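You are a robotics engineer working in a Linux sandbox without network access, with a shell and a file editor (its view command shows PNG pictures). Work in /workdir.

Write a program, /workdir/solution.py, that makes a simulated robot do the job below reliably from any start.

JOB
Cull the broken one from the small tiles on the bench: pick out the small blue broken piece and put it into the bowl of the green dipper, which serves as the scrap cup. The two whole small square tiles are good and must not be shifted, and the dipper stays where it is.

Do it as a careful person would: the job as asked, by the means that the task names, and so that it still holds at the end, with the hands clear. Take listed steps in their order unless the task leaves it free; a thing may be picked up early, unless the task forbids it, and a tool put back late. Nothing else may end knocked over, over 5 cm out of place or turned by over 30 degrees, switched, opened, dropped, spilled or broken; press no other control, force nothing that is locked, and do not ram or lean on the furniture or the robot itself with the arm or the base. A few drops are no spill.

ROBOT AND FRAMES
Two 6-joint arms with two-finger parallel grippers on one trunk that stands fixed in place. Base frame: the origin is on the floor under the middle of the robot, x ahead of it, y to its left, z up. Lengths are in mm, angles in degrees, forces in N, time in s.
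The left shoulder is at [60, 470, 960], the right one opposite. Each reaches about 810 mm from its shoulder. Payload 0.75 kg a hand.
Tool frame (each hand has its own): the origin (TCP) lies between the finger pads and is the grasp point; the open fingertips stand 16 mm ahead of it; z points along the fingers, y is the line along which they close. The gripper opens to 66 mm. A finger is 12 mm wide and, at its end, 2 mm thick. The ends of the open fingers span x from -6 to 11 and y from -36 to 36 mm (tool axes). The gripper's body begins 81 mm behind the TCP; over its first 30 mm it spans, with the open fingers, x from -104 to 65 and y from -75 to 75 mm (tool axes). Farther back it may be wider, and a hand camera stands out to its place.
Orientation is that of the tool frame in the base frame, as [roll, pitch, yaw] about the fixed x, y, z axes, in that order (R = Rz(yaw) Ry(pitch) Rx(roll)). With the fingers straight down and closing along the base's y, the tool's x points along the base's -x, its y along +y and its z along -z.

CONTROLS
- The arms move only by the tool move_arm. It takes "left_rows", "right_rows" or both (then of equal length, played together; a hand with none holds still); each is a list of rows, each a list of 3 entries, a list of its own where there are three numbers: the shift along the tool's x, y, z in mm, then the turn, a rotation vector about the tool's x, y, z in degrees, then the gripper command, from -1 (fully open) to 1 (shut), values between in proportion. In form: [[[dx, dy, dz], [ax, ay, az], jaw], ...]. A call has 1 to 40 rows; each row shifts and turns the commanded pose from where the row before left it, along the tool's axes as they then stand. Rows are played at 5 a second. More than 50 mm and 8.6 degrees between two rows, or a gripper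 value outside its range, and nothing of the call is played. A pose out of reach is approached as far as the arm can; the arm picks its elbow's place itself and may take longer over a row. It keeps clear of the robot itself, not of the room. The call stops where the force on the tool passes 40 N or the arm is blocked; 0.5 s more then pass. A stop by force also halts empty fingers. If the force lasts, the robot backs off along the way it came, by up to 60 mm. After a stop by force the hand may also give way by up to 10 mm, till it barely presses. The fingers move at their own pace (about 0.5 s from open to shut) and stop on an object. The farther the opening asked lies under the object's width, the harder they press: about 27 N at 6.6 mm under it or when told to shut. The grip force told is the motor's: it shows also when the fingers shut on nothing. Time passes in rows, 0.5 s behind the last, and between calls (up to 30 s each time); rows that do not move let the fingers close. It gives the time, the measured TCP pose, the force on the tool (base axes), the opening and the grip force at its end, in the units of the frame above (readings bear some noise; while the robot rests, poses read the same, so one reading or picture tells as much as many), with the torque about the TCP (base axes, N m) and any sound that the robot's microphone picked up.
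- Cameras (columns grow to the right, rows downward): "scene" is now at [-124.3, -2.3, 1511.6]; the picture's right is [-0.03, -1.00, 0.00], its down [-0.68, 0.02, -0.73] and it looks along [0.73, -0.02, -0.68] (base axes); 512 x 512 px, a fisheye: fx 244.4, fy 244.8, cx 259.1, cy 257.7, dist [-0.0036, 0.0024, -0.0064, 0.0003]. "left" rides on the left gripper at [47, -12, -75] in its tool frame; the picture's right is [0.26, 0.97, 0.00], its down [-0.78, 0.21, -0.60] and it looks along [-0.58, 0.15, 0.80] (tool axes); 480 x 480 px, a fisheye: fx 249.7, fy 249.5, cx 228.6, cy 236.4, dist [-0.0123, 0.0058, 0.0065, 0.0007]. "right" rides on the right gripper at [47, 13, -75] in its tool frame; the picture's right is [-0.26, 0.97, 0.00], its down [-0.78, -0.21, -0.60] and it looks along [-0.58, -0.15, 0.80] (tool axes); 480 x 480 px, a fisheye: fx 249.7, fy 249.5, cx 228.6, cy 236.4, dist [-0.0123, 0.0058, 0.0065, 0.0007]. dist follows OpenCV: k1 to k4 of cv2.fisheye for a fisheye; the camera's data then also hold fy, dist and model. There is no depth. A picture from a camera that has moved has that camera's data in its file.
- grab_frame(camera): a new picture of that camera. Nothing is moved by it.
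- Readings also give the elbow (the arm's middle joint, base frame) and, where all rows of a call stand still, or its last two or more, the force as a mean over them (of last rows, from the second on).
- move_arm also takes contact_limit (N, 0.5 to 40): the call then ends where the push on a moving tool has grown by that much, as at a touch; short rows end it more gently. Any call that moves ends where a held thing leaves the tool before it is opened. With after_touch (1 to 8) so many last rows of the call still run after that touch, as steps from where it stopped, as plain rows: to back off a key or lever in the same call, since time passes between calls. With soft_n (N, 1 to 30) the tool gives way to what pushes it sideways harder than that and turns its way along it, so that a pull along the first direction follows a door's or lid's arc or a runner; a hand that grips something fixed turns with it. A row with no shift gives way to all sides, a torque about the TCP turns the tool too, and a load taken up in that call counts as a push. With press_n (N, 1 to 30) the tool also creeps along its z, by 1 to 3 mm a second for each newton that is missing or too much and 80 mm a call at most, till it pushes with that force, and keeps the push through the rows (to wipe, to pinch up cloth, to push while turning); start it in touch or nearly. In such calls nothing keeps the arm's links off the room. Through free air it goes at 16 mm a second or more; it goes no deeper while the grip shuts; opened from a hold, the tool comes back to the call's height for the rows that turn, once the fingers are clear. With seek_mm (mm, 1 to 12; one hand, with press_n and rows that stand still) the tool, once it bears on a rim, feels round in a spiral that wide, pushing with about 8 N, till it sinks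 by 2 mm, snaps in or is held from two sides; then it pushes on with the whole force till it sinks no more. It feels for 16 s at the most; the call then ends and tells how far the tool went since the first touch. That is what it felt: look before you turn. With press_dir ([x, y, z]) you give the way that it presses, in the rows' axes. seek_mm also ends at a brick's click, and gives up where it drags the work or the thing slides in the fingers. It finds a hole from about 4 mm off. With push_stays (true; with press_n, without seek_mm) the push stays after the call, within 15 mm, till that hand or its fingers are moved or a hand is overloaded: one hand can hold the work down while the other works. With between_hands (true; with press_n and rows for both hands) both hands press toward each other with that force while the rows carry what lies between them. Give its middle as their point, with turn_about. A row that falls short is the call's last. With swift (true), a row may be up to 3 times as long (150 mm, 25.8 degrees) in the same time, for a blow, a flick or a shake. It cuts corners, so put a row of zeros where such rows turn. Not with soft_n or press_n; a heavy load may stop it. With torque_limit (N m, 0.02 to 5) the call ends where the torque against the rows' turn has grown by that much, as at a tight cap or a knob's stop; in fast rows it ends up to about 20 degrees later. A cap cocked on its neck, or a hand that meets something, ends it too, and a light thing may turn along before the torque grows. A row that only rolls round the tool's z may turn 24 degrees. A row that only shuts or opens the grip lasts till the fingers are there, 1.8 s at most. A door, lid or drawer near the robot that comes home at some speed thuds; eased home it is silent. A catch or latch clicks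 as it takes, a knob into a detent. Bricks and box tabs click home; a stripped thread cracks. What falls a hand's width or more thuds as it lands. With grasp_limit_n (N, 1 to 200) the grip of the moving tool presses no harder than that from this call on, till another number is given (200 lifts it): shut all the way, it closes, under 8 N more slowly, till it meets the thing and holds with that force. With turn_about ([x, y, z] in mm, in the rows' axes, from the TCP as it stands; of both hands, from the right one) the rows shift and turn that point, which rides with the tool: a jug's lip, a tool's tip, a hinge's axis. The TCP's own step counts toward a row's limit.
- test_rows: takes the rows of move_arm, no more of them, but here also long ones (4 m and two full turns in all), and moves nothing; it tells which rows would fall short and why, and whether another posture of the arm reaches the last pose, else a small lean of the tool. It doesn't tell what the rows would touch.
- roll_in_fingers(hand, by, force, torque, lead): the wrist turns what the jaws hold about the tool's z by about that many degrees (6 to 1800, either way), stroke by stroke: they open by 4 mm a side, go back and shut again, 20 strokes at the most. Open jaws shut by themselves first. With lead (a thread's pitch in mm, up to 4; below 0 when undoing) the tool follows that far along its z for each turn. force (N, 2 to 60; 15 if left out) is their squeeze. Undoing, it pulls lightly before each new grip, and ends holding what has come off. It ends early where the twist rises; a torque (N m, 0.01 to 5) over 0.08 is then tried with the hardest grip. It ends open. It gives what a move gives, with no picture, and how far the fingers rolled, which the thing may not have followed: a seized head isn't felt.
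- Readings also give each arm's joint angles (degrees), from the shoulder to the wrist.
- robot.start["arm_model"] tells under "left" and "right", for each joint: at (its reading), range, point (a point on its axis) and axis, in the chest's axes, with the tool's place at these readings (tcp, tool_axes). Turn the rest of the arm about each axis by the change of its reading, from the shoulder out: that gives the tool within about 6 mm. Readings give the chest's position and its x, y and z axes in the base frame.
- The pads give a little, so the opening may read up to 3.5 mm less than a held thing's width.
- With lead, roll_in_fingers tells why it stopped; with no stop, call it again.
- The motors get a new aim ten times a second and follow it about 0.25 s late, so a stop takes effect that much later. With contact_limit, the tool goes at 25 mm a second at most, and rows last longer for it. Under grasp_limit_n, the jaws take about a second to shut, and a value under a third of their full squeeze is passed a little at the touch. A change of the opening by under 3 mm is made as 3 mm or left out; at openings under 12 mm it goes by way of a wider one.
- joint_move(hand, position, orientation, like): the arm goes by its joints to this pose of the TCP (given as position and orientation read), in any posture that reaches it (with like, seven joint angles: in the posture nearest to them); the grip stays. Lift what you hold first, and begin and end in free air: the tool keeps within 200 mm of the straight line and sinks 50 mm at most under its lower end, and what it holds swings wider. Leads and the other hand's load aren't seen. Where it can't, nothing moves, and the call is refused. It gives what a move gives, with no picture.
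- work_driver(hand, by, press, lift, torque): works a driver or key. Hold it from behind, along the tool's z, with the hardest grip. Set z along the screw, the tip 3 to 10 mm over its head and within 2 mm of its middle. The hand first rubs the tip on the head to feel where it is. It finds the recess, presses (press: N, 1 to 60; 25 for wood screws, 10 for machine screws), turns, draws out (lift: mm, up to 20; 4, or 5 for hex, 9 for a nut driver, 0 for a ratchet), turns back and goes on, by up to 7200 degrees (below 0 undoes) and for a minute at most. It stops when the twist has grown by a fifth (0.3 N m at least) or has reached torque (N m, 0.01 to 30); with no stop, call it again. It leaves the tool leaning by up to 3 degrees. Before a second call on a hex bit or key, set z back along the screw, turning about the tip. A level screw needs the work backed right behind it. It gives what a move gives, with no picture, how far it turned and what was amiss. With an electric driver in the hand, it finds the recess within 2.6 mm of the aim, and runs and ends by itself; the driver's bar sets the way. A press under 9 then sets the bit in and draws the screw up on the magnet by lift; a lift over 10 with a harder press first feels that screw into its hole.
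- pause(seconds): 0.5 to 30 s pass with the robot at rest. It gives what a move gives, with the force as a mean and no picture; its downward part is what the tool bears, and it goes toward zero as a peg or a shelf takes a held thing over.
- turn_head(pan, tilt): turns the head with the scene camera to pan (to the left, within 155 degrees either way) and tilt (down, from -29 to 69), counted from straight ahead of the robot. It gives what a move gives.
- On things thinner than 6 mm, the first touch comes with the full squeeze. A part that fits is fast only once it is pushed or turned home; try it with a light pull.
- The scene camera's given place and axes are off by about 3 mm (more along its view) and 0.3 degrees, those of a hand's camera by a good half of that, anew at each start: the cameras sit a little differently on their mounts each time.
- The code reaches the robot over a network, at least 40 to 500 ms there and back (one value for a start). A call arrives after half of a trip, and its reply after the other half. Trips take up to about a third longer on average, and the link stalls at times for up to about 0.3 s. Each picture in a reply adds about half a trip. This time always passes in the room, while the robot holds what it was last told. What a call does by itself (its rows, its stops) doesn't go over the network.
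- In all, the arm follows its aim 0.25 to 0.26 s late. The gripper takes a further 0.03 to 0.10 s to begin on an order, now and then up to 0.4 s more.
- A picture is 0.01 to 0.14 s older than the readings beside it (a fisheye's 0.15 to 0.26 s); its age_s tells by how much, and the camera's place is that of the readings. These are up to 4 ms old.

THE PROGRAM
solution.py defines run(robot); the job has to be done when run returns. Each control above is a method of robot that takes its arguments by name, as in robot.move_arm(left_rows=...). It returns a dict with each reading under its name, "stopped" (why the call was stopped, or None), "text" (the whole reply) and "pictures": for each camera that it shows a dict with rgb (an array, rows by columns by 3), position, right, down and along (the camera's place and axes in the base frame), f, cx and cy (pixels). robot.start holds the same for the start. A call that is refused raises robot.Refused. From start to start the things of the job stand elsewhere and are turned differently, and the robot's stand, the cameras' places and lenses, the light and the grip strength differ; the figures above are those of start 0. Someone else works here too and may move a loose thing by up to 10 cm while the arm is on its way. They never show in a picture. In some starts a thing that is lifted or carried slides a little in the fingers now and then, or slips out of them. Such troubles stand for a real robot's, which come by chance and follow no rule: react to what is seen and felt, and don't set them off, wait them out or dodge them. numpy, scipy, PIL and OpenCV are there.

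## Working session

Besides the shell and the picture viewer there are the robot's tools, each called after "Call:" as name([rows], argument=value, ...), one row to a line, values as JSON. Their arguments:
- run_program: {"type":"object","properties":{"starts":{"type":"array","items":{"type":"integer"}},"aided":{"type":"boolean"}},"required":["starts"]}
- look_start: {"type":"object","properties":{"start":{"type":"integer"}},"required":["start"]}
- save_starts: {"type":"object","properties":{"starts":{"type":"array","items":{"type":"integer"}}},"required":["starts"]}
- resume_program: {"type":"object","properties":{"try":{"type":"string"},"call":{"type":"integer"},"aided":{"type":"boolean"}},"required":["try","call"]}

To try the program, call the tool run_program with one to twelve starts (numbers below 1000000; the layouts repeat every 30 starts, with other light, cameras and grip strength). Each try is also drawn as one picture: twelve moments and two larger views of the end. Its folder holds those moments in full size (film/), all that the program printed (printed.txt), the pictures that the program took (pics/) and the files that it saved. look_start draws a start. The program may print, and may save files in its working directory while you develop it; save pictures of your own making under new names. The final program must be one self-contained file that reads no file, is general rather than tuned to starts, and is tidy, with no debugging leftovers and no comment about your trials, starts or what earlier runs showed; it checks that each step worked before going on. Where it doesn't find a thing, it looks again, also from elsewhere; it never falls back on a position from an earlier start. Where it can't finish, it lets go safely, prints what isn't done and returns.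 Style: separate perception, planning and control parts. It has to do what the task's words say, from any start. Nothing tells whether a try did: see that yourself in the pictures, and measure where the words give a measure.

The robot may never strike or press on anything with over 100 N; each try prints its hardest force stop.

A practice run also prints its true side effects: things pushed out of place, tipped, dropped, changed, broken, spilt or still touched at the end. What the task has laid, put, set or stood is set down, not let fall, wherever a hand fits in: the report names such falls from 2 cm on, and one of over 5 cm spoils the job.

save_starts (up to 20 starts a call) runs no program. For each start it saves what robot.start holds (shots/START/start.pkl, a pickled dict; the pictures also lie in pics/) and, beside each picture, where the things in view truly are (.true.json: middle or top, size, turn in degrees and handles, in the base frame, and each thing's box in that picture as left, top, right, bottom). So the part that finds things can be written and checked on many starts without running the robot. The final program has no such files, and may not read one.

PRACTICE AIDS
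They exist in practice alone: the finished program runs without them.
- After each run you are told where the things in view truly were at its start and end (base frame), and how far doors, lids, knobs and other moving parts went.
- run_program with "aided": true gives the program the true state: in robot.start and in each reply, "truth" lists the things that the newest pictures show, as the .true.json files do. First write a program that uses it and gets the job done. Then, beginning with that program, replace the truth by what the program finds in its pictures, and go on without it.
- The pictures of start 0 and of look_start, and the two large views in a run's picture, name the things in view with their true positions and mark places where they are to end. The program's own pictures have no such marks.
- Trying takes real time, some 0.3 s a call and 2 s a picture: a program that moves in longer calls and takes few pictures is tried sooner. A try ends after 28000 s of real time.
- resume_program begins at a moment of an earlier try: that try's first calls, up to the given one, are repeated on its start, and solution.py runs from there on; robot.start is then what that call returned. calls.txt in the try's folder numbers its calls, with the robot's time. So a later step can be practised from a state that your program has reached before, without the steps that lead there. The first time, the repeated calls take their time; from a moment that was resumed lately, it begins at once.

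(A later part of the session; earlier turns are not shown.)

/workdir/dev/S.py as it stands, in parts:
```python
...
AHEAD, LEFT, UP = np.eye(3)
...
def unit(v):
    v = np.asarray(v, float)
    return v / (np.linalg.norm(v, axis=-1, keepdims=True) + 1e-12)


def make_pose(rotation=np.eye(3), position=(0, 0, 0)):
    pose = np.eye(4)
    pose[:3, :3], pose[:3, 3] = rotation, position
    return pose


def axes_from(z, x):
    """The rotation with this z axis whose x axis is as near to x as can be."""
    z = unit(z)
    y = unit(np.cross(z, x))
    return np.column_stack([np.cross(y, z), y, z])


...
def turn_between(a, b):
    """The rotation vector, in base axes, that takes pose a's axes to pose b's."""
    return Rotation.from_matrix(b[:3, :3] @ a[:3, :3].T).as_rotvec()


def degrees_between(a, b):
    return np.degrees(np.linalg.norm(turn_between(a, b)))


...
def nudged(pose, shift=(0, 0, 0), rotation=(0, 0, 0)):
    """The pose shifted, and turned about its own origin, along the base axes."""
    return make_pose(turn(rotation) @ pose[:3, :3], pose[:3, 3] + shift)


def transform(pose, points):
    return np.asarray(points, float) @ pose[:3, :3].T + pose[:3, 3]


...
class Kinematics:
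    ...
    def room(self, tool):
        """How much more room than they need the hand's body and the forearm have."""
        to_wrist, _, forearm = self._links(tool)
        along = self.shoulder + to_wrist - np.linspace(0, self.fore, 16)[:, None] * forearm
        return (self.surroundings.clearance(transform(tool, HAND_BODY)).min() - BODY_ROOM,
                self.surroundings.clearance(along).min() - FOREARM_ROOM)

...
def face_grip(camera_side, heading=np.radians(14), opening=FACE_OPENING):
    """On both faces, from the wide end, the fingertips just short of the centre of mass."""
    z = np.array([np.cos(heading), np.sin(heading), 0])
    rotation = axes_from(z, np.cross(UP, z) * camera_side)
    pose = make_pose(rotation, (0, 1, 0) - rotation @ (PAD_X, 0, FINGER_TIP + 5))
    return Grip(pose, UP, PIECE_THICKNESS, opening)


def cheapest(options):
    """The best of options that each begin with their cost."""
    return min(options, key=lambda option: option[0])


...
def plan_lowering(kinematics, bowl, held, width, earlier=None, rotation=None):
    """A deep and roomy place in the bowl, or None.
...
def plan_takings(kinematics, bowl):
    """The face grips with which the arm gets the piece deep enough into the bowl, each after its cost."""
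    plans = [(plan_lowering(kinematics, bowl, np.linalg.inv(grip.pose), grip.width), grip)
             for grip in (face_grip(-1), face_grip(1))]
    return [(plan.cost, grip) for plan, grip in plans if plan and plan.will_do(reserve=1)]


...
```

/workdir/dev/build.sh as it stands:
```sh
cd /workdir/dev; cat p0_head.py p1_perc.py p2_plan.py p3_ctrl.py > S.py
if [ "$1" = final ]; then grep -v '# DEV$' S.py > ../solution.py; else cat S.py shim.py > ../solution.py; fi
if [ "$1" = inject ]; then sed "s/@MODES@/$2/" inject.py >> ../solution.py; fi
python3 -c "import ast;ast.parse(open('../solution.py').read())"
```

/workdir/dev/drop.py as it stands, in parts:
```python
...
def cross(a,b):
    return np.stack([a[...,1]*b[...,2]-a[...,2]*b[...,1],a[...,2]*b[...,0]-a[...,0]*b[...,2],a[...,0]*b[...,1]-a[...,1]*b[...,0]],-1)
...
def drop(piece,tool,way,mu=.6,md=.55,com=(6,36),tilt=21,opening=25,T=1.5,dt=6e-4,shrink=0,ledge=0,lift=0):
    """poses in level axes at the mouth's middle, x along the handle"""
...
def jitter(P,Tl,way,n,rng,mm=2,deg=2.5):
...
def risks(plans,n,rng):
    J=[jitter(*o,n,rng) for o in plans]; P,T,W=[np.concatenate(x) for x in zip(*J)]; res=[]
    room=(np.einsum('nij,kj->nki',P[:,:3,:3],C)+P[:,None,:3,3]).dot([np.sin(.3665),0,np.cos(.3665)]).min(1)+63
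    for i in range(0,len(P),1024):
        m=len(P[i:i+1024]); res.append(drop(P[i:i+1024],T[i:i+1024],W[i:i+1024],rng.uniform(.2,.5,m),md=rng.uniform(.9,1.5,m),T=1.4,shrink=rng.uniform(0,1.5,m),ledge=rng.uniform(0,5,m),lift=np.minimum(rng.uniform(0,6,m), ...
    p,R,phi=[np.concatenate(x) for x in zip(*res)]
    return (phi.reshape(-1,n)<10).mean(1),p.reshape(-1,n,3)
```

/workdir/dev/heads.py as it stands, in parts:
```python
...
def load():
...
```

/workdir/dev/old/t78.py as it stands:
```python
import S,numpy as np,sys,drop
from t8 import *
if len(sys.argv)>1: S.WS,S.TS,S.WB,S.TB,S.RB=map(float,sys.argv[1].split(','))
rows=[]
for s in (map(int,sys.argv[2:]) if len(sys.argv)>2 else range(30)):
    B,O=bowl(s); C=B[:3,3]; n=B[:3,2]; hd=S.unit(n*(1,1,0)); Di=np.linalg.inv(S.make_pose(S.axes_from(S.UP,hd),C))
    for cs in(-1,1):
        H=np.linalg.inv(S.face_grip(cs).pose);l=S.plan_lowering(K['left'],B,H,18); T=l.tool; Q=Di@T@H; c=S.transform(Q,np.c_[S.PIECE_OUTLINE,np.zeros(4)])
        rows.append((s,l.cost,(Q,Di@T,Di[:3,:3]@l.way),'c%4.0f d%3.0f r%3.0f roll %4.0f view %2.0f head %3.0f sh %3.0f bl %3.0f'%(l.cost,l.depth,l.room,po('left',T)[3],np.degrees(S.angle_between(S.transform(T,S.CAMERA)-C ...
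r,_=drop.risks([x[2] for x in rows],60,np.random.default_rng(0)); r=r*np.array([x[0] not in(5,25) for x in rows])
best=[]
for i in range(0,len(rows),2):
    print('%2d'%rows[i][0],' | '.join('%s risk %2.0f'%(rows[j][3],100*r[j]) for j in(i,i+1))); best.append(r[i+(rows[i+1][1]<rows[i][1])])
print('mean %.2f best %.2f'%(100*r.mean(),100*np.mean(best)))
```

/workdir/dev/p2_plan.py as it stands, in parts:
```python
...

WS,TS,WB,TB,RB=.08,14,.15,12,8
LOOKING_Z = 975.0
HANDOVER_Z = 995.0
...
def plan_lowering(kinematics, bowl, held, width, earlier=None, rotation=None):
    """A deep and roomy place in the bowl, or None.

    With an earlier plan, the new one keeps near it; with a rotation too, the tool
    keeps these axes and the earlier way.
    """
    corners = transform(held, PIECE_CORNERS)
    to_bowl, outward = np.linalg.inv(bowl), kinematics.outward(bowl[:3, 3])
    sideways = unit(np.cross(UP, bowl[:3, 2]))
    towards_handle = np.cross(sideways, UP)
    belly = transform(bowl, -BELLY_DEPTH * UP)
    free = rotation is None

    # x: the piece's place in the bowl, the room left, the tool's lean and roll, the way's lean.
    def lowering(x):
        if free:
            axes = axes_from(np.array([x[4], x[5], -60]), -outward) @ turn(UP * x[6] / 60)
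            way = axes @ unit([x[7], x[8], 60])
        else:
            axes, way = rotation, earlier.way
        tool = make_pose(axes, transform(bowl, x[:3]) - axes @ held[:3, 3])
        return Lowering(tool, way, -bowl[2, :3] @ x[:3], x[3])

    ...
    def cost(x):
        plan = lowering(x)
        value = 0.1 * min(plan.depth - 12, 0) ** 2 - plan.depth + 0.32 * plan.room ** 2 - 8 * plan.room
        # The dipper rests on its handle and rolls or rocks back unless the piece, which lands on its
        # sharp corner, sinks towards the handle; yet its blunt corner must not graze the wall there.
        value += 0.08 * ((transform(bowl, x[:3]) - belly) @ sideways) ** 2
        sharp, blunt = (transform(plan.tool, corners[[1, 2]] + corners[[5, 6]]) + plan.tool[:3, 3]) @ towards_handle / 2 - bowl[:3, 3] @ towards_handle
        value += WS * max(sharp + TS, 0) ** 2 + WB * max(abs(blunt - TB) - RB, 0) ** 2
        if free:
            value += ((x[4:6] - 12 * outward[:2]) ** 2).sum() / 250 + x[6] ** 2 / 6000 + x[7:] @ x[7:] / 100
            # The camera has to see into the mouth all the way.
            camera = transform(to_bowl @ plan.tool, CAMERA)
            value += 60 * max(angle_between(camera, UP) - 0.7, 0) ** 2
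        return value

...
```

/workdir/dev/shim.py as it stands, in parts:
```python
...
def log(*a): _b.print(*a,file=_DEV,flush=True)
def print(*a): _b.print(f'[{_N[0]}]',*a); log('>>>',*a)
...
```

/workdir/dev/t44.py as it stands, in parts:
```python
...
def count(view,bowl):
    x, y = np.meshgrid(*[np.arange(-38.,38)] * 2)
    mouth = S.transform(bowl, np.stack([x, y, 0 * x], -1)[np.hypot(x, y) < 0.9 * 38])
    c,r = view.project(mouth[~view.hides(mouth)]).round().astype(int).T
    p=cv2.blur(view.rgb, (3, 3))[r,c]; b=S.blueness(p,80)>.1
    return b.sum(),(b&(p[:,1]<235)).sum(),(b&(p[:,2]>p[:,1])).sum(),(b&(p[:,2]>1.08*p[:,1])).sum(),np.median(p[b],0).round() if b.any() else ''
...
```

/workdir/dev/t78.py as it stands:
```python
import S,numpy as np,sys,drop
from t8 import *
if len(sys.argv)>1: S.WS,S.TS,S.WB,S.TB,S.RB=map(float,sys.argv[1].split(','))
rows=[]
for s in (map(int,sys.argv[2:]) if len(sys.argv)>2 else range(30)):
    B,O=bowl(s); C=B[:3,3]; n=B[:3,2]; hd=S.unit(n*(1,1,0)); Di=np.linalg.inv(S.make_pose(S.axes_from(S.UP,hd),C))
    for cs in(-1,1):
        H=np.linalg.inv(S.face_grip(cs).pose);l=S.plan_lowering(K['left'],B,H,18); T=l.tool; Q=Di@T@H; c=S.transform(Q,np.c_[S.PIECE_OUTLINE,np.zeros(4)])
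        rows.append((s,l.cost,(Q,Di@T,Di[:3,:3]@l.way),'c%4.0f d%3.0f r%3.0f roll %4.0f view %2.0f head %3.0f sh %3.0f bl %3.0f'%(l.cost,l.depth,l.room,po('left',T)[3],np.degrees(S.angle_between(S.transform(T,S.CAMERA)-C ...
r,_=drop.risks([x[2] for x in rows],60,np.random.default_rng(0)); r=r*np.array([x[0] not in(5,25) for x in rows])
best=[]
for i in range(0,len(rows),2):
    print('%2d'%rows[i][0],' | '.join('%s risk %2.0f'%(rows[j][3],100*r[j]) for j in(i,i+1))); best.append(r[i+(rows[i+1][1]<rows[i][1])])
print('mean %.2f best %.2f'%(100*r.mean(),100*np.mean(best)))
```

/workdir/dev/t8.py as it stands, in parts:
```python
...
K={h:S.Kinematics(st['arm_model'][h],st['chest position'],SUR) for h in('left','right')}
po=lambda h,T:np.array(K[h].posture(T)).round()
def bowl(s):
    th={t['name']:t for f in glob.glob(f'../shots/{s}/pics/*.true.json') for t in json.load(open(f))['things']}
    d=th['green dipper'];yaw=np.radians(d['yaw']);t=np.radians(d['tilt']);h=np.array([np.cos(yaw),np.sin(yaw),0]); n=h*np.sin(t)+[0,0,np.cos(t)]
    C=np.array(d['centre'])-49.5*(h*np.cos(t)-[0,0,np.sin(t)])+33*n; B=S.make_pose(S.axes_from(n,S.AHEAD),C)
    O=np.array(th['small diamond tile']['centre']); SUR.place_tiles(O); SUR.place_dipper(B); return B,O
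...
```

```bash
cd /workdir/dev; python3 - <<'E'
s=open('drop.py').read()
s=s.replace("J=[jitter(*o,n,rng) for o in plans]","J=[jitter(*o,n,rng,3,3.5) for o in plans]").replace("md=rng.uniform(.9,1.5,m)","md=rng.uniform(.8,1.3,m)").replace("ledge=rng.uniform(0,5,m),lift=np.minimum(rng.uniform(0,6,m),room[i:i+1024])","ledge=rng.uniform(2,5,m)")
open('drop.py','w').write(s)
E
cp drop.py old/; sed -i 's/,60,np.random/,120,np.random/' t78.py old/t78.py
export OMP_NUM_THREADS=1 OPENBLAS_NUM_THREADS=1; L="0 1 2 3 8 10 14 16 20 22 23 27"
(cd old; python3 t78.py 0,0,0,0,0 $L > ../a.txt; cd ..; python3 t78.py .08,14,.4,11,7 $L > c.txt) & (python3 t78.py .08,14,.15,12,8 $L > b.txt; python3 t78.py .08,20,.3,11,7 $L > d.txt); wait; cat a.txt b.txt c.txt d.txt
```

```text
 0 c -41 d 15 r  8 roll   -7 view 66 head  45 sh -12 bl  16 risk  0 | c -43 d 17 r  7 roll -160 view  9 head  27 sh -13 bl  23 risk  1
 1 c -70 d 24 r 11 roll  -16 view 47 head  82 sh  -2 bl   4 risk  0 | c -66 d 24 r 11 roll  153 view 21 head  91 sh  -1 bl  -2 risk  0
 2 c -70 d 23 r 11 roll   -4 view 43 head 105 sh  -6 bl -16 risk  9 | c -71 d 25 r 10 roll    0 view 42 head  64 sh -25 bl  -4 risk 12
 3 c -55 d 18 r  9 roll   14 view 58 head  78 sh  -1 bl   7 risk  0 | c -56 d 17 r  9 roll -145 view 13 head 100 sh   8 bl   2 risk  0
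 8 c -59 d 15 r  9 roll   85 view 40 head  73 sh   0 bl  14 risk  2 | c -58 d 15 r  9 roll  -99 view 36 head  69 sh  -2 bl  16 risk  1
10 c -58 d 14 r  9 roll   85 view 41 head  78 sh   3 bl  13 risk  5 | c -57 d 14 r  9 roll  -94 view 37 head  78 sh   3 bl  13 risk  1
14 c -46 d  7 r  8 roll  -98 view 36 head 103 sh  20 bl   9 risk  0 | c -45 d  7 r  8 roll  -76 view 48 head 107 sh  21 bl   7 risk  2
16 c -59 d 18 r 10 roll  -25 view 56 head  75 sh  -4 bl   7 risk  1 | c -60 d 20 r  9 roll  158 view  8 head  71 sh  -7 bl   6 risk  0
20 c -58 d 15 r  9 roll   92 view 40 head  67 sh  -3 bl  16 risk  2 | c -58 d 15 r  9 roll  -82 view 37 head  72 sh  -0 bl  15 risk  2
22 c -51 d 11 r  8 roll  -81 view 43 head  85 sh   8 bl  12 risk  3 | c -50 d 11 r  8 roll  105 view 38 head  79 sh   6 bl  15 risk  3
23 c -57 d 18 r  8 roll   47 view 53 head  77 sh   5 bl  15 risk  4 | c -58 d 14 r  9 roll   84 view 36 head  67 sh  -2 bl  17 risk  0
27 c -39 d  7 r  7 roll  -88 view 45 head 124 sh  28 bl   2 risk 19 | c -42 d 19 r  5 roll  153 view 12 head  45 sh  -4 bl  23 risk  2
mean 2.85 best 2.22
 0 c -43 d 15 r  8 roll   -5 view 66 head  44 sh -13 bl  16 risk  0 | c -50 d 14 r  8 roll -160 view 10 head  26 sh -15 bl  22 risk  2
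 1 c -68 d 22 r 11 roll   -2 view 50 head  65 sh -13 bl   6 risk  0 | c -68 d 22 r 10 roll  -53 view 38 head  58 sh -14 bl  12 risk  1
 2 c -69 d 23 r 11 roll  -71 view 38 head  40 sh -34 bl   4 risk  0 | c -71 d 25 r 10 roll   10 view 41 head  54 sh -26 bl   3 risk  0
 3 c -54 d 17 r  9 roll    1 view 60 head  61 sh -13 bl   7 risk  2 | c -56 d 17 r  9 roll  148 view  5 head  37 sh -16 bl  18 risk  1
 8 c -53 d 13 r  9 roll   62 view 42 head  54 sh  -8 bl  20 risk  1 | c -58 d 18 r  9 roll  152 view  4 head  33 sh -15 bl  21 risk  1
10 c -49 d 12 r  8 roll   56 view 45 head  54 sh  -7 bl  21 risk  5 | c -55 d 18 r  9 roll  156 view  4 head  25 sh -16 bl  24 risk  4
14 c -32 d 10 r  8 roll    1 view 68 head   0 sh -15 bl  27 risk 10 | c -42 d 11 r  8 roll  152 view 15 head  17 sh -13 bl  26 risk 18
16 c -59 d 19 r 10 roll   -2 view 58 head  53 sh -14 bl  12 risk  0 | c -61 d 19 r 10 roll -159 view  1 head  35 sh -19 bl  17 risk  0
20 c -57 d 15 r  9 roll   75 view 40 head  53 sh -10 bl  19 risk  0 | c -58 d 17 r  9 roll  157 view  4 head  41 sh -14 bl  19 risk  0
22 c -37 d 11 r  9 roll   -1 view 66 head   1 sh -16 bl  26 risk  8 | c -46 d 12 r  8 roll  153 view 12 head  17 sh -15 bl  25 risk 12
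23 c -54 d 18 r  9 roll   16 view 62 head  38 sh -13 bl  20 risk  0 | c -56 d 15 r  9 roll  101 view 36 head  53 sh -10 bl  19 risk  0
27 c -32 d 11 r  7 roll   -8 view 70 head  26 sh -13 bl  22 risk  6 | c -44 d 13 r  7 roll  159 view 14 head  35 sh -11 bl  20 risk  2
mean 2.99 best 3.33
 0 c -43 d 14 r  8 roll   -0 view 66 head  40 sh -13 bl  17 risk  0 | c -49 d 16 r  8 roll  159 view  8 head  55 sh -11 bl  11 risk  1
 1 c -68 d 22 r 11 roll   -1 view 50 head  64 sh -13 bl   7 risk  0 | c -69 d 24 r 10 roll  -67 view 32 head  43 sh -19 bl  17 risk  0
 2 c -69 d 23 r 11 roll  -71 view 38 head  40 sh -34 bl   4 risk  0 | c -71 d 25 r 10 roll    9 view 42 head  55 sh -24 bl   4 risk  0
 3 c -54 d 17 r  9 roll    1 view 60 head  61 sh -13 bl   7 risk  2 | c -56 d 17 r  9 roll  148 view  5 head  37 sh -16 bl  18 risk  1
 8 c -52 d 14 r  9 roll   66 view 41 head  58 sh  -7 bl  19 risk  1 | c -55 d 19 r  8 roll  138 view  5 head  43 sh -11 bl  19 risk  0
10 c -48 d 12 r  8 roll   63 view 42 head  60 sh  -6 bl  19 risk  5 | c -50 d 15 r  8 roll  146 view  8 head  29 sh -17 bl  20 risk  2
14 c -21 d  8 r  6 roll    1 view 69 head   0 sh -20 bl  22 risk  1 | c -32 d  8 r  6 roll  149 view 19 head  17 sh -17 bl  21 risk  3
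16 c -59 d 19 r 10 roll   -2 view 58 head  53 sh -14 bl  12 risk  0 | c -61 d 19 r 10 roll -159 view  2 head  35 sh -19 bl  17 risk  0
20 c -56 d 16 r  8 roll   75 view 40 head  53 sh -10 bl  19 risk  2 | c -58 d 17 r  9 roll  155 view  4 head  42 sh -14 bl  18 risk  0
22 c -29 d  8 r  6 roll   57 view 51 head  62 sh  -3 bl  19 risk 12 | c -37 d  9 r  7 roll -151 view 16 head  17 sh -18 bl  21 risk  2
23 c -53 d 18 r  9 roll   22 view 62 head  42 sh -13 bl  19 risk  0 | c -56 d 16 r  9 roll  101 view 36 head  52 sh -11 bl  19 risk  0
27 c -29 d 10 r  8 roll  -15 view 70 head  28 sh -14 bl  20 risk  2 | c -43 d 11 r  7 roll  159 view 15 head  33 sh -13 bl  19 risk  1
mean 1.35 best 0.76
 0 c -41 d 12 r  9 roll    2 view 66 head  37 sh -17 bl  16 risk  2 | c -48 d 11 r  9 roll -160 view 11 head  24 sh -19 bl  19 risk  0
 1 c -67 d 24 r 10 roll   70 view 41 head   6 sh -30 bl  19 risk  0 | c -69 d 25 r 10 roll  -72 view 31 head  39 sh -22 bl  17 risk  0
 2 c -69 d 23 r 11 roll  -71 view 38 head  40 sh -34 bl   4 risk  0 | c -71 d 26 r 10 roll   15 view 41 head  50 sh -28 bl   4 risk  0
 3 c -52 d 16 r 10 roll   -7 view 60 head  52 sh -18 bl   7 risk  1 | c -56 d 17 r  9 roll  149 view  3 head  36 sh -19 bl  16 risk  0
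 8 c -46 d 14 r  9 roll  -17 view 63 head  22 sh -20 bl  21 risk  0 | c -54 d 18 r  8 roll  156 view  4 head  28 sh -18 bl  20 risk  0
10 c -42 d 12 r  9 roll  -21 view 64 head  20 sh -19 bl  21 risk  1 | c -50 d 14 r  8 roll  152 view  8 head  25 sh -18 bl  21 risk  2
14 c -22 d  7 r  7 roll    1 view 69 head   0 sh -19 bl  22 risk  2 | c -34 d  8 r  6 roll  156 view 17 head  14 sh -18 bl  22 risk  2
16 c -58 d 19 r 10 roll    3 view 58 head  46 sh -18 bl  12 risk  1 | c -60 d 19 r 10 roll -160 view  2 head  35 sh -19 bl  17 risk  0
20 c -52 d 17 r  9 roll  -16 view 62 head  32 sh -17 bl  19 risk  0 | c -56 d 17 r  9 roll  158 view  3 head  38 sh -16 bl  18 risk  0
22 c -28 d  9 r  7 roll   -0 view 67 head   1 sh -20 bl  23 risk  1 | c -38 d 10 r  7 roll  155 view 15 head  15 sh -19 bl  22 risk  2
23 c -52 d 17 r  9 roll   14 view 62 head  34 sh -17 bl  19 risk  0 | c -52 d 14 r  9 roll  108 view 37 head  48 sh -14 bl  19 risk  0
27 c -27 d  9 r  8 roll  -12 view 70 head  26 sh -15 bl  20 risk  2 | c -40 d 11 r  8 roll  159 view 15 head  33 sh -14 bl  18 risk  2
mean 0.69 best 0.69
```

```bash
cd /workdir/dev/old; cat > t79.py <<'E'
import S,numpy as np,sys,drop,pickle
from t8 import *
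np.set_printoptions(precision=1)
rel={r[0][-3:]:r for r in pickle.load(open('../releases.pkl','rb'))}
B,O=bowl(22); C=B[:3,3]; n=B[:3,2]; hd=S.unit(n*(1,1,0)); Di=np.linalg.inv(S.make_pose(S.axes_from(S.UP,hd),C))
H=np.linalg.inv(S.face_grip(-1).pose);l=S.plan_lowering(K['left'],B,H,18); T=Di@l.tool; Q=T@H
_,P,Tr,_=rel['382']
print(Q[:3],P[:3],T[:3],Tr[:3],sep='\n')
far=S.nudged(T,S.UP*100)
plans=[(Q,T,T[:3,2]),(P,Tr,Tr[:3,2]),(Q,far,T[:3,2]),(P,far,T[:3,2]),(S.make_pose(Q[:3,:3],P[:3,3]),far,T[:3,2]),(S.make_pose(P[:3,:3],Q[:3,3]),far,T[:3,2])]
print(drop.risks(plans,150,np.random.default_rng(0))[0]*100)
E
python3 t79.py
```

```text
[[  0.2   0.2   1.    5.1]
 [ -0.2   1.   -0.1   2.3]
 [ -1.   -0.2   0.2 -11. ]]
[[  0.1   0.3   0.9   5. ]
 [ -0.3   0.9  -0.3   0.5]
 [ -0.9  -0.3   0.2 -10.6]]
[[-0.1 -1.   0.2  1.1]
 [-1.   0.1 -0.   6.4]
 [-0.  -0.2 -1.   9.4]]
[[-0.3 -0.9  0.2 -2.1]
 [-1.   0.2 -0.1  4.8]
 [ 0.1 -0.2 -1.  15.8]]
[ 3.3 49.3 86.  82.  78.7 82.7]
```

```bash
cd /workdir/dev; python3 - <<'E'
import S,pickle,numpy as np
np.set_printoptions(precision=1,suppress=True,linewidth=200)
rel=[r for r in pickle.load(open('releases.pkl','rb')) if r[0]>'020']
D=[]
for name,P,T,_ in rel:
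    H=np.linalg.inv(T)@P
    best=min((np.linalg.inv(S.face_grip(cs).pose) for cs in(-1,1)),key=lambda N:S.degrees_between(N,H))
    cs=np.sign(best[0,1])
    D.append(np.r_[(H-best)[:3,3]*(cs,1,1),np.degrees(S.turn_between(best,H))*(1,cs,1)])
D=np.array(D); print(len(D)); print(np.percentile(D,[0,10,50,90,100],axis=0)); print(np.linalg.inv(S.face_grip(1).pose))
E
```

```text
60
[[  -4.5   -3.    -4.1   -2.2 -142.1   -1.8]
 [  -1.7   -1.9   -1.4   -1.7   -2.9   -0.9]
 [   0.9   -0.7    0.9   -0.7    0.5    0.3]
 [   3.7    0.9    5.6    0.2    3.1    1.6]
 [   4.8    2.1    7.6    1.6    5.3    6. ]]
[[-0.2  1.   0.   2. ]
 [ 0.   0.   1.   0. ]
 [ 1.   0.2  0.  20.8]
 [ 0.   0.   0.   1. ]]
```

```bash
cd /workdir/dev; cat > t80.py <<'E'
import S,numpy as np,sys,drop
from t8 import *
S.WS,S.TS,S.WB,S.TB,S.RB=map(float,sys.argv[1].split(','))
rows=[]; rng=np.random.default_rng(0); LS=list(map(int,sys.argv[2:])); m=10
for s in LS:
    B,O=bowl(s); C=B[:3,3]; n=B[:3,2]; hd=S.unit(n*(1,1,0)); Di=np.linalg.inv(S.make_pose(S.axes_from(S.UP,hd),C))
    grip=S.cheapest(S.plan_takings(K['left'],B))[1]
    for k in range(m):
        H=S.nudged(np.linalg.inv(grip.pose),(rng.normal(0,2.2),0,rng.normal(1.5,3)),S.LEFT*np.radians(rng.normal(0,2.5)))
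        l=S.plan_lowering(K['left'],B,H,18); T=l.tool; Q=Di@T@H
        rows.append(((Q,Di@T,Di[:3,:3]@l.way),l.depth,l.room,abs(po('left',T)[3])))
r,_=drop.risks([x[0] for x in rows],24,rng); r=r.reshape(-1,m); X=np.array([x[1:] for x in rows]).reshape(-1,m,3)
print(sys.argv[1],'mean %.2f'%(100*r.mean()))
for s,a,x in zip(LS,r,X): print(' L%2d risk %4.1f depth %2.0f (%2.0f) room %4.1f (%3.1f) roll %3.0f'%(s,100*a.mean(),x[:,0].mean(),x[:,0].min(),x[:,1].mean(),x[:,1].min(),np.median(x[:,2])))
E
cp t80.py old/
export OMP_NUM_THREADS=1 OPENBLAS_NUM_THREADS=1; L="0 2 3 8 10 14 16 20 22 23 27"
(cd old; python3 t80.py 0,0,0,0,0 $L > ../a.txt; cd ..; python3 t80.py .08,14,.4,11,7 $L > c.txt) & (python3 t80.py .05,16,.3,11,7 $L > b.txt; python3 t80.py .08,20,.3,11,7 $L > d.txt); wait; paste a.txt b.txt; paste c.txt d.txt
```

```text
Still running in the background as job /tmp/bash_jobs.1000/777b953a62de (pid 11414).
```

```bash
cat /tmp/bash_jobs.1000/777b953a62de/stdout /tmp/bash_jobs.1000/777b953a62de/stderr
```

```text
0,0,0,0,0 mean 5.27	.05,16,.3,11,7 mean 1.29
 L 0 risk  0.8 depth 17 (13) room  7.0 (5.9) roll 146	 L 0 risk  0.8 depth 14 (12) room  8.5 (7.9) roll 159
 L 2 risk 12.5 depth 25 (24) room 10.3 (9.9) roll   2	 L 2 risk  0.8 depth 26 (24) room  9.9 (9.7) roll  13
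 L 3 risk  1.2 depth 19 (16) room  9.4 (8.6) roll 158	 L 3 risk  0.4 depth 17 (14) room  9.4 (8.9) roll 152
 L 8 risk  3.7 depth 16 (14) room  9.0 (8.3) roll  86	 L 8 risk  0.0 depth 18 (16) room  9.1 (8.3) roll 148
 L10 risk  6.2 depth 15 (14) room  9.1 (8.2) roll  84	 L10 risk  0.0 depth 17 (13) room  8.6 (8.1) roll 140
 L14 risk 10.4 depth  9 ( 7) room  7.6 (7.1) roll  84	 L14 risk  5.4 depth  9 ( 7) room  6.8 (5.4) roll 150
 L16 risk  0.4 depth 19 (14) room  9.6 (8.8) roll 146	 L16 risk  0.4 depth 18 (16) room  9.8 (9.3) roll 158
 L20 risk  2.9 depth 16 (12) room  9.2 (8.3) roll  89	 L20 risk  0.0 depth 18 (15) room  9.3 (8.2) roll 158
 L22 risk 12.5 depth 11 (11) room  8.1 (7.3) roll  80	 L22 risk  4.2 depth 10 ( 8) room  7.5 (6.2) roll 150
 L23 risk  4.2 depth 14 (13) room  8.9 (8.0) roll  82	 L23 risk  1.7 depth 16 (15) room  8.7 (8.0) roll 100
 L27 risk  2.9 depth 12 ( 6) room  6.3 (5.1) roll 112	 L27 risk  0.4 depth 12 (10) room  7.4 (6.4) roll 158
.08,14,.4,11,7 mean 1.33	.08,20,.3,11,7 mean 0.95
 L 0 risk  1.2 depth 16 (12) room  8.2 (7.8) roll 159	 L 0 risk  0.8 depth 13 (10) room  8.6 (7.7) roll 160
 L 2 risk  0.8 depth 26 (25) room  9.9 (9.3) roll  15	 L 2 risk  0.8 depth 26 (24) room  9.9 (9.5) roll  13
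 L 3 risk  0.4 depth 17 (14) room  9.3 (8.8) roll 152	 L 3 risk  0.8 depth 16 (12) room  9.8 (9.3) roll 151
 L 8 risk  0.0 depth 18 (16) room  8.9 (8.1) roll 145	 L 8 risk  0.0 depth 18 (15) room  8.9 (8.3) roll 155
 L10 risk  0.0 depth 17 (14) room  8.5 (8.1) roll 142	 L10 risk  0.4 depth 16 (13) room  8.5 (8.0) roll 154
 L14 risk  3.8 depth  8 ( 6) room  6.5 (5.1) roll 149	 L14 risk  4.2 depth  9 ( 7) room  6.7 (5.2) roll 155
 L16 risk  0.4 depth 18 (16) room  9.8 (9.2) roll 158	 L16 risk  0.0 depth 18 (16) room  9.8 (9.4) roll 158
 L20 risk  1.2 depth 18 (15) room  9.2 (8.1) roll 156	 L20 risk  0.4 depth 18 (16) room  9.4 (8.0) roll 158
 L22 risk  4.6 depth  9 ( 7) room  6.9 (5.5) roll 146	 L22 risk  2.1 depth 10 ( 8) room  7.3 (6.0) roll 156
 L23 risk  1.7 depth 16 (14) room  8.7 (8.0) roll 100	 L23 risk  0.4 depth 17 (15) room  9.3 (8.6) roll  11
 L27 risk  0.4 depth 12 (10) room  7.4 (6.4) roll 158	 L27 risk  0.4 depth 11 ( 9) room  7.6 (6.6) roll 159
```

```bash
cd /workdir/dev; python3 - <<'E'
import pickle,glob,numpy as np
st=pickle.load(open('../shots/0/start.pkl','rb')); print(st['arm_model']['left']['range'])
for run in sorted(glob.glob('../runs/0[12]*')):
    try: st,L,F=pickle.load(open(run+'/log.pkl','rb'))
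    except: continue
    q=np.array([r['left_joint angles'] for n,k,r in L if 'left_joint angles' in r])
    if len(q) and abs(q[:,6]).max()>140: print(run[8:],int(run.split('start')[1])%30,q[:,6].min(),q[:,6].max(),open(run+'/printed.txt').read().count('Setback'))
E
```

```text
[[-175.0, 175.0], [-104.0, 70.0], [0.0, 0.0], [2.0, 178.0], [-175.0, 175.0], [-105.0, 126.0], [-175.0, 175.0]]
010_start69 9 -141.2 60.0 0
013_start74 14 -160.4 60.0 0
013_start76 16 -160.4 59.8 0
013_start82 22 -160.1 60.3 0
014_start147 27 -153.4 160.6 0
014_start168 18 -143.3 61.0 0
014_start88 28 -156.7 157.6 0
014_start90 0 -142.7 160.1 0
015_start180 0 -142.9 159.7 1
018_start147 27 160.3 160.4 0
019_start210 0 -171.5 160.1 0
019_start232 22 -160.0 60.2 0
019_start237 27 -145.5 160.0 0
020_start249 9 -144.9 60.8 1
020_start255 15 -148.1 62.4 0
020_start266 26 24.6 155.8 0
021_start195 15 -143.0 61.2 2
021_start270 0 -143.5 130.5 12
022_start300 0 -150.6 161.1 0
022_start304 4 -143.5 61.2 0
023_start315 15 -147.0 62.1 1
024_start344 14 -147.6 60.9 0
024_start345 15 -142.4 60.8 0
024_start348 18 -140.7 61.1 0
024_start352 22 -160.0 60.3 0
024_start357 27 -143.2 160.0 0
024_start360 0 -150.6 160.7 0
025_start383 23 -155.4 59.8 0
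025_start390 0 -160.5 60.0 0
```

```bash
cd /workdir/dev; python3 - <<'E'
s=open('p2_plan.py').read()
s=s.replace("WS,TS,WB,TB,RB=.08,14,.15,12,8\n","")
old=s[s.index("        # The dipper rests on its handle"):s.index("        if free:\n            value += ((x[4:6] - 12")]
new='''        # The dipper leans on its handle. It rolls or rocks back unless the piece, landing on its sharp
        # corner, sinks towards the handle, with its blunt corner just missing the wall there.
        aside = bowl[:3, :3] @ x[:3] @ np.cross(UP, to_handle)
        _, sharp, blunt, _ = (transform(plan.tool, outline) - bowl[:3, 3]) @ to_handle
        value += 0.08 * (aside ** 2 + max(sharp + 20, 0) ** 2) + 0.3 * max(abs(blunt - 11) - 7, 0) ** 2
'''
s=s.replace(old,new)
old=s[s.index("    sideways = unit(np.cross(UP, bowl"):s.index("    free = rotation is None")]
s=s.replace(old,"    outline, to_handle = (corners[:4] + corners[4:]) / 2, unit(bowl[:3, 2] * (1, 1, 0))\n")
open('p2_plan.py','w').write(s)
E
sh build.sh; diff p2_plan.bak22 p2_plan.py; sed -i 's/^if len(sys.argv)>1: S.WS.*//' t78.py; sed -i 's/,120,np.random/,20,np.random/' t78.py; python3 t78.py x 0 5 14 22 25 27
```

```text
417,418c417
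<     sideways = unit(np.cross(UP, bowl[:3, 2]))
<     belly = transform(bowl, -BELLY_DEPTH * UP)
---
>     outline, to_handle = (corners[:4] + corners[4:]) / 2, unit(bowl[:3, 2] * (1, 1, 0))
447,449c446,450
<         # The round-bottomed dipper rolls if the piece comes to lie to one side of its handle,
<         # and may rock back if the piece stands in line with the handle.
<         value += 0.08 * ((transform(bowl, x[:3]) - belly) @ sideways) ** 2
---
>         # The dipper leans on its handle. It rolls or rocks back unless the piece, landing on its sharp
>         # corner, sinks towards the handle, with its blunt corner just missing the wall there.
>         aside = bowl[:3, :3] @ x[:3] @ np.cross(UP, to_handle)
>         _, sharp, blunt, _ = (transform(plan.tool, outline) - bowl[:3, 3]) @ to_handle
>         value += 0.08 * (aside ** 2 + max(sharp + 20, 0) ** 2) + 0.3 * max(abs(blunt - 11) - 7, 0) ** 2
451d451
<             value += 20 * (plan.tool[:3, 1] @ sideways) ** 4
 0 c -41 d 12 r  9 roll    2 view 66 head  37 sh -17 bl  16 risk  0 | c -48 d 11 r  9 roll -160 view 11 head  24 sh -19 bl  19 risk  0
 5 c -68 d 24 r 11 roll   86 view 44 head  47 sh -31 bl   3 risk  0 | c -71 d 23 r 11 roll   -5 view 25 head  39 sh -35 bl   3 risk  0
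14 c -22 d  7 r  7 roll    1 view 69 head   0 sh -19 bl  22 risk  0 | c -34 d  8 r  6 roll  156 view 17 head  14 sh -18 bl  22 risk  0
22 c -28 d  9 r  7 roll   -0 view 67 head   1 sh -20 bl  23 risk  0 | c -38 d 10 r  7 roll  155 view 15 head  15 sh -19 bl  22 risk  0
25 c -60 d 18 r 10 roll   76 view 43 head  46 sh -30 bl   3 risk  0 | c -62 d 19 r 10 roll  -80 view 25 head  25 sh -40 bl   4 risk  0
27 c -27 d  9 r  8 roll   -8 view 70 head  23 sh -16 bl  20 risk  0 | c -40 d 11 r  8 roll  159 view 15 head  33 sh -14 bl  19 risk  0
mean 0.00 best 0.00
```

Call:
run_program(starts=[420,422,425,428,430,434,440,442,443,447,464,472])

```text
start 420: the program ran to its end; ended at 191 s after 80 calls; force stops 0; side effects: none; picture: runs/026_start420/film.png
truly, at the start (base frame, mm): broken tile piece middle [503.0, -132.0, 891.0], turned -90.0 degrees; green dipper middle [552.0, 17.0, 871.0], turned -95.0 degrees; small diamond tile middle [500.0, -130.0, 874.0], turned -90.0 degrees; small flower tile middle [500.0, -130.0, 858.0], turned -90.0 degrees; stirring stick middle [610.0, -196.0, 1006.0], turned -115.0 degrees; ladle middle [481.0, 382.0, 973.0], turned 99.0 degrees
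truly, at the end (base frame, mm): broken tile piece middle [564.0, 46.0, 893.0], turned 63.0 degrees; green dipper middle [552.0, 17.0, 871.0], turned -95.0 degrees; ladle middle [481.0, 382.0, 973.0], turned 99.0 degrees; stirring stick middle [610.0, -196.0, 1006.0], turned -115.0 degrees; small diamond tile middle [500.0, -130.0, 874.0], turned -90.0 degrees; slurry basin middle [533.0, 447.0, 959.0], turned -90.0 degrees; small flower tile middle [500.0, -130.0, 858.0], turned -90.0 degrees; grey rag middle [699.0, -263.0, 1017.0], turned -120.0 degrees; wooden lath middle [535.0, -490.0, 858.0], turned -102.0 degrees
[80] The broken piece lies in the dipper's bowl.

start 422: the program ran to its end; ended at 173 s after 80 calls; force stops 0; side effects: none; picture: runs/026_start422/film.png
truly, at the start (base frame, mm): broken tile piece middle [553.0, -133.0, 891.0], turned -90.0 degrees; green dipper middle [547.0, 103.0, 871.0], turned 81.0 degrees; small diamond tile middle [550.0, -130.0, 874.0], turned -90.0 degrees; small flower tile middle [550.0, -130.0, 858.0], turned -90.0 degrees; stirring stick middle [660.0, -197.0, 1006.0], turned -115.0 degrees; ladle middle [531.0, 381.0, 973.0], turned 99.0 degrees
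truly, at the end (base frame, mm): broken tile piece middle [539.0, 72.0, 876.0], turned -123.0 degrees; green dipper middle [546.0, 105.0, 871.0], turned 82.0 degrees; ladle middle [531.0, 381.0, 973.0], turned 99.0 degrees; small diamond tile middle [550.0, -130.0, 874.0], turned -90.0 degrees; slurry basin middle [583.0, 447.0, 959.0], turned -90.0 degrees; stirring stick middle [660.0, -197.0, 1006.0], turned -115.0 degrees; small flower tile middle [550.0, -130.0, 858.0], turned -90.0 degrees
[80] The broken piece lies in the dipper's bowl.

start 425: the program ran to its end; ended at 215 s after 91 calls; force stops 0; side effects: none; picture: runs/026_start425/film.png
truly, at the start (base frame, mm): broken tile piece middle [503.0, -133.0, 891.0], turned -90.0 degrees; green dipper middle [469.0, 44.0, 862.0], turned 172.0 degrees; small diamond tile middle [500.0, -130.0, 874.0], turned -90.0 degrees; small flower tile middle [500.0, -130.0, 858.0], turned -90.0 degrees; stirring stick middle [610.0, -197.0, 1006.0], turned -115.0 degrees; ladle middle [481.0, 381.0, 973.0], turned 99.0 degrees
truly, at the end (base frame, mm): broken tile piece middle [497.0, 34.0, 876.0], turned -21.0 degrees; green dipper middle [469.0, 44.0, 862.0], turned 171.0 degrees; ladle middle [481.0, 381.0, 973.0], turned 99.0 degrees; stirring stick middle [610.0, -197.0, 1006.0], turned -115.0 degrees; small diamond tile middle [500.0, -130.0, 874.0], turned -90.0 degrees; slurry basin middle [533.0, 447.0, 959.0], turned -90.0 degrees; small flower tile middle [500.0, -130.0, 858.0], turned -90.0 degrees; wooden lath middle [535.0, -490.0, 858.0], turned -102.0 degrees; grey rag middle [699.0, -264.0, 1017.0], turned -120.0 degrees
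[91] The broken piece lies in the dipper's bowl.

start 428: the program ran to its end; ended at 189 s after 81 calls; force stops 0; side effects: none; picture: runs/026_start428/film.png
truly, at the start (base frame, mm): broken tile piece middle [453.0, -182.0, 891.0], turned -90.0 degrees; green dipper middle [481.0, 24.0, 871.0], turned -62.0 degrees; small diamond tile middle [450.0, -180.0, 874.0], turned -90.0 degrees; small flower tile middle [450.0, -180.0, 858.0], turned -90.0 degrees; stirring stick middle [560.0, -246.0, 1006.0], turned -115.0 degrees; ladle middle [431.0, 332.0, 973.0], turned 99.0 degrees; slurry basin middle [483.0, 397.0, 959.0], turned -90.0 degrees; grey rag middle [649.0, -313.0, 1017.0], turned -120.0 degrees
truly, at the end (base frame, mm): broken tile piece middle [467.0, 53.0, 877.0], turned 129.0 degrees; green dipper middle [483.0, 23.0, 871.0], turned -62.0 degrees; ladle middle [431.0, 332.0, 973.0], turned 99.0 degrees; stirring stick middle [560.0, -246.0, 1006.0], turned -115.0 degrees; slurry basin middle [483.0, 397.0, 959.0], turned -90.0 degrees; small diamond tile middle [450.0, -180.0, 874.0], turned -90.0 degrees; small flower tile middle [450.0, -180.0, 858.0], turned -90.0 degrees; grey rag middle [649.0, -313.0, 1017.0], turned -120.0 degrees; wooden lath middle [485.0, -540.0, 858.0], turned -102.0 degrees
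[81] The broken piece lies in the dipper's bowl.

start 430: the program ran to its end; ended at 210 s after 101 calls; force stops 0; side effects: none; picture: runs/026_start430/film.png
truly, at the start (base frame, mm): broken tile piece middle [503.0, -132.0, 891.0], turned -90.0 degrees; green dipper middle [518.0, 57.0, 871.0], turned -52.0 degrees; small diamond tile middle [500.0, -130.0, 874.0], turned -90.0 degrees; small flower tile middle [500.0, -130.0, 858.0], turned -90.0 degrees; stirring stick middle [610.0, -196.0, 1006.0], turned -115.0 degrees; ladle middle [481.0, 382.0, 973.0], turned 99.0 degrees; grey rag middle [699.0, -263.0, 1017.0], turned -120.0 degrees; round wooden lid middle [750.0, -170.0, 986.0], turned -90.0 degrees
truly, at the end (base frame, mm): broken tile piece middle [496.0, 78.0, 877.0], turned 123.0 degrees; green dipper middle [519.0, 54.0, 871.0], turned -51.0 degrees; ladle middle [481.0, 382.0, 973.0], turned 99.0 degrees; stirring stick middle [610.0, -196.0, 1006.0], turned -115.0 degrees; small diamond tile middle [500.0, -130.0, 874.0], turned -90.0 degrees; slurry basin middle [533.0, 447.0, 959.0], turned -90.0 degrees; small flower tile middle [500.0, -130.0, 858.0], turned -90.0 degrees; wooden lath middle [535.0, -490.0, 858.0], turned -102.0 degrees; grey rag middle [699.0, -263.0, 1017.0], turned -120.0 degrees
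[101] The broken piece lies in the dipper's bowl.

start 434: the program ran to its end; ended at 214 s after 84 calls; force stops 0; side effects: none; picture: runs/026_start434/film.png
truly, at the start (base frame, mm): broken tile piece middle [503.0, -182.0, 891.0], turned -90.0 degrees; green dipper middle [520.0, 14.0, 871.0], turned -45.0 degrees; small diamond tile middle [500.0, -180.0, 874.0], turned -90.0 degrees; stirring stick middle [610.0, -246.0, 1006.0], turned -115.0 degrees; small flower tile middle [500.0, -180.0, 858.0], turned -90.0 degrees; ladle middle [481.0, 332.0, 973.0], turned 99.0 degrees; grey rag middle [699.0, -313.0, 1017.0], turned -120.0 degrees
truly, at the end (base frame, mm): broken tile piece middle [489.0, 29.0, 877.0], turned 116.0 degrees; green dipper middle [520.0, 10.0, 871.0], turned -42.0 degrees; ladle middle [481.0, 332.0, 973.0], turned 99.0 degrees; stirring stick middle [610.0, -246.0, 1006.0], turned -115.0 degrees; slurry basin middle [533.0, 397.0, 959.0], turned -90.0 degrees; small diamond tile middle [500.0, -180.0, 874.0], turned -90.0 degrees; small flower tile middle [500.0, -180.0, 858.0], turned -90.0 degrees; grey rag middle [699.0, -313.0, 1017.0], turned -120.0 degrees
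[84] The broken piece lies in the dipper's bowl.

start 440: the program ran to its end; ended at 176 s after 79 calls; force stops 0; side effects: none; picture: runs/026_start440/film.png
truly, at the start (base frame, mm): broken tile piece middle [503.0, -132.0, 891.0], turned -90.0 degrees; green dipper middle [488.0, 25.0, 871.0], turned -74.0 degrees; small diamond tile middle [500.0, -130.0, 874.0], turned -90.0 degrees; small flower tile middle [500.0, -130.0, 858.0], turned -90.0 degrees; stirring stick middle [610.0, -196.0, 1006.0], turned -115.0 degrees; ladle middle [481.0, 382.0, 973.0], turned 99.0 degrees
truly, at the end (base frame, mm): broken tile piece middle [487.0, 60.0, 877.0], turned 139.0 degrees; green dipper middle [487.0, 23.0, 871.0], turned -78.0 degrees; ladle middle [481.0, 382.0, 973.0], turned 99.0 degrees; stirring stick middle [610.0, -196.0, 1006.0], turned -115.0 degrees; slurry basin middle [533.0, 447.0, 959.0], turned -90.0 degrees; small diamond tile middle [500.0, -130.0, 874.0], turned -90.0 degrees; small flower tile middle [500.0, -130.0, 858.0], turned -90.0 degrees; wooden lath middle [535.0, -490.0, 858.0], turned -102.0 degrees; grey rag middle [699.0, -263.0, 1017.0], turned -120.0 degrees
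[79] The broken piece lies in the dipper's bowl.

start 442: the program ran to its end; ended at 194 s after 81 calls; force stops 0; side effects: none; picture: runs/026_start442/film.png
truly, at the start (base frame, mm): broken tile piece middle [503.0, -132.0, 891.0], turned -90.0 degrees; green dipper middle [519.0, 29.0, 871.0], turned -44.0 degrees; small diamond tile middle [500.0, -130.0, 874.0], turned -90.0 degrees; small flower tile middle [500.0, -130.0, 858.0], turned -90.0 degrees; stirring stick middle [610.0, -196.0, 1006.0], turned -115.0 degrees; ladle middle [481.0, 382.0, 973.0], turned 99.0 degrees; grey rag middle [699.0, -263.0, 1017.0], turned -120.0 degrees
truly, at the end (base frame, mm): broken tile piece middle [491.0, 45.0, 876.0], turned 124.0 degrees; green dipper middle [519.0, 26.0, 871.0], turned -41.0 degrees; ladle middle [481.0, 382.0, 973.0], turned 99.0 degrees; stirring stick middle [610.0, -196.0, 1006.0], turned -115.0 degrees; small diamond tile middle [500.0, -130.0, 874.0], turned -90.0 degrees; slurry basin middle [533.0, 447.0, 959.0], turned -90.0 degrees; small flower tile middle [500.0, -130.0, 858.0], turned -90.0 degrees; wooden lath middle [535.0, -490.0, 858.0], turned -102.0 degrees; grey rag middle [699.0, -263.0, 1017.0], turned -120.0 degrees
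[81] The broken piece lies in the dipper's bowl.

start 443: the program ran to its end; ended at 192 s after 85 calls; force stops 0; side effects: none; picture: runs/026_start443/film.png
truly, at the start (base frame, mm): broken tile piece middle [553.0, -133.0, 891.0], turned -90.0 degrees; green dipper middle [567.0, 110.0, 871.0], turned -4.0 degrees; ladle middle [531.0, 381.0, 973.0], turned 99.0 degrees; small diamond tile middle [550.0, -130.0, 874.0], turned -90.0 degrees; small flower tile middle [550.0, -130.0, 858.0], turned -90.0 degrees; stirring stick middle [660.0, -197.0, 1006.0], turned -115.0 degrees; slurry basin middle [583.0, 447.0, 959.0], turned -90.0 degrees
truly, at the end (base frame, mm): broken tile piece middle [536.0, 105.0, 876.0], turned 163.0 degrees; green dipper middle [570.0, 108.0, 871.0], turned 0.0 degrees; ladle middle [531.0, 381.0, 973.0], turned 99.0 degrees; small diamond tile middle [550.0, -130.0, 874.0], turned -90.0 degrees; stirring stick middle [660.0, -197.0, 1006.0], turned -115.0 degrees; slurry basin middle [583.0, 447.0, 959.0], turned -90.0 degrees; small flower tile middle [550.0, -130.0, 858.0], turned -90.0 degrees
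[85] The broken piece lies in the dipper's bowl.

start 447: the program ran to its end; ended at 202 s after 81 calls; force stops 0; side effects: none; picture: runs/026_start447/film.png
truly, at the start (base frame, mm): broken tile piece middle [503.0, -182.0, 891.0], turned -90.0 degrees; green dipper middle [510.0, -30.0, 871.0], turned -79.0 degrees; small diamond tile middle [500.0, -180.0, 874.0], turned -90.0 degrees; small flower tile middle [500.0, -180.0, 858.0], turned -90.0 degrees; stirring stick middle [610.0, -246.0, 1006.0], turned -115.0 degrees; ladle middle [481.0, 332.0, 973.0], turned 99.0 degrees; grey rag middle [699.0, -313.0, 1017.0], turned -120.0 degrees; slurry basin middle [533.0, 397.0, 959.0], turned -90.0 degrees
truly, at the end (base frame, mm): broken tile piece middle [512.0, 1.0, 896.0], turned 41.0 degrees; green dipper middle [510.0, -31.0, 871.0], turned -80.0 degrees; ladle middle [481.0, 332.0, 973.0], turned 99.0 degrees; small diamond tile middle [500.0, -180.0, 874.0], turned -90.0 degrees; stirring stick middle [610.0, -246.0, 1006.0], turned -115.0 degrees; slurry basin middle [533.0, 397.0, 959.0], turned -90.0 degrees; small flower tile middle [500.0, -180.0, 858.0], turned -90.0 degrees; grey rag middle [699.0, -313.0, 1017.0], turned -120.0 degrees
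[81] The broken piece lies in the dipper's bowl.

start 464: the program ran to its end; ended at 189 s after 83 calls; force stops 0; side effects: none; picture: runs/026_start464/film.png
truly, at the start (base frame, mm): broken tile piece middle [503.0, -182.0, 891.0], turned -90.0 degrees; green dipper middle [520.0, 14.0, 871.0], turned -45.0 degrees; stirring stick middle [610.0, -246.0, 1006.0], turned -115.0 degrees; small diamond tile middle [500.0, -180.0, 874.0], turned -90.0 degrees; small flower tile middle [500.0, -180.0, 858.0], turned -90.0 degrees; grey rag middle [699.0, -313.0, 1017.0], turned -120.0 degrees; ladle middle [481.0, 332.0, 973.0], turned 99.0 degrees; round wooden lid middle [750.0, -220.0, 986.0], turned -90.0 degrees; wooden lath middle [535.0, -540.0, 858.0], turned -102.0 degrees
truly, at the end (base frame, mm): broken tile piece middle [504.0, 35.0, 876.0], turned 148.0 degrees; green dipper middle [525.0, 9.0, 871.0], turned -46.0 degrees; ladle middle [481.0, 332.0, 973.0], turned 99.0 degrees; stirring stick middle [610.0, -246.0, 1006.0], turned -115.0 degrees; small diamond tile middle [500.0, -180.0, 874.0], turned -90.0 degrees; slurry basin middle [533.0, 397.0, 959.0], turned -90.0 degrees; small flower tile middle [500.0, -180.0, 858.0], turned -90.0 degrees; grey rag middle [699.0, -313.0, 1017.0], turned -120.0 degrees
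[83] The broken piece lies in the dipper's bowl.

start 472: the program ran to its end; ended at 182 s after 82 calls; force stops 0; side effects: none; picture: runs/026_start472/film.png
truly, at the start (base frame, mm): broken tile piece middle [503.0, -132.0, 891.0], turned -90.0 degrees; green dipper middle [519.0, 29.0, 871.0], turned -44.0 degrees; small diamond tile middle [500.0, -130.0, 874.0], turned -90.0 degrees; small flower tile middle [500.0, -130.0, 858.0], turned -90.0 degrees; stirring stick middle [610.0, -196.0, 1006.0], turned -115.0 degrees; ladle middle [481.0, 382.0, 973.0], turned 99.0 degrees; grey rag middle [699.0, -263.0, 1017.0], turned -120.0 degrees
truly, at the end (base frame, mm): broken tile piece middle [497.0, 51.0, 877.0], turned 133.0 degrees; green dipper middle [521.0, 26.0, 871.0], turned -44.0 degrees; ladle middle [481.0, 382.0, 973.0], turned 99.0 degrees; stirring stick middle [610.0, -196.0, 1006.0], turned -115.0 degrees; small diamond tile middle [500.0, -130.0, 874.0], turned -90.0 degrees; slurry basin middle [533.0, 447.0, 959.0], turned -90.0 degrees; small flower tile middle [500.0, -130.0, 858.0], turned -90.0 degrees; wooden lath middle [535.0, -490.0, 858.0], turned -102.0 degrees; grey rag middle [699.0, -263.0, 1017.0], turned -120.0 degrees
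[82] The broken piece lies in the dipper's bowl.
```

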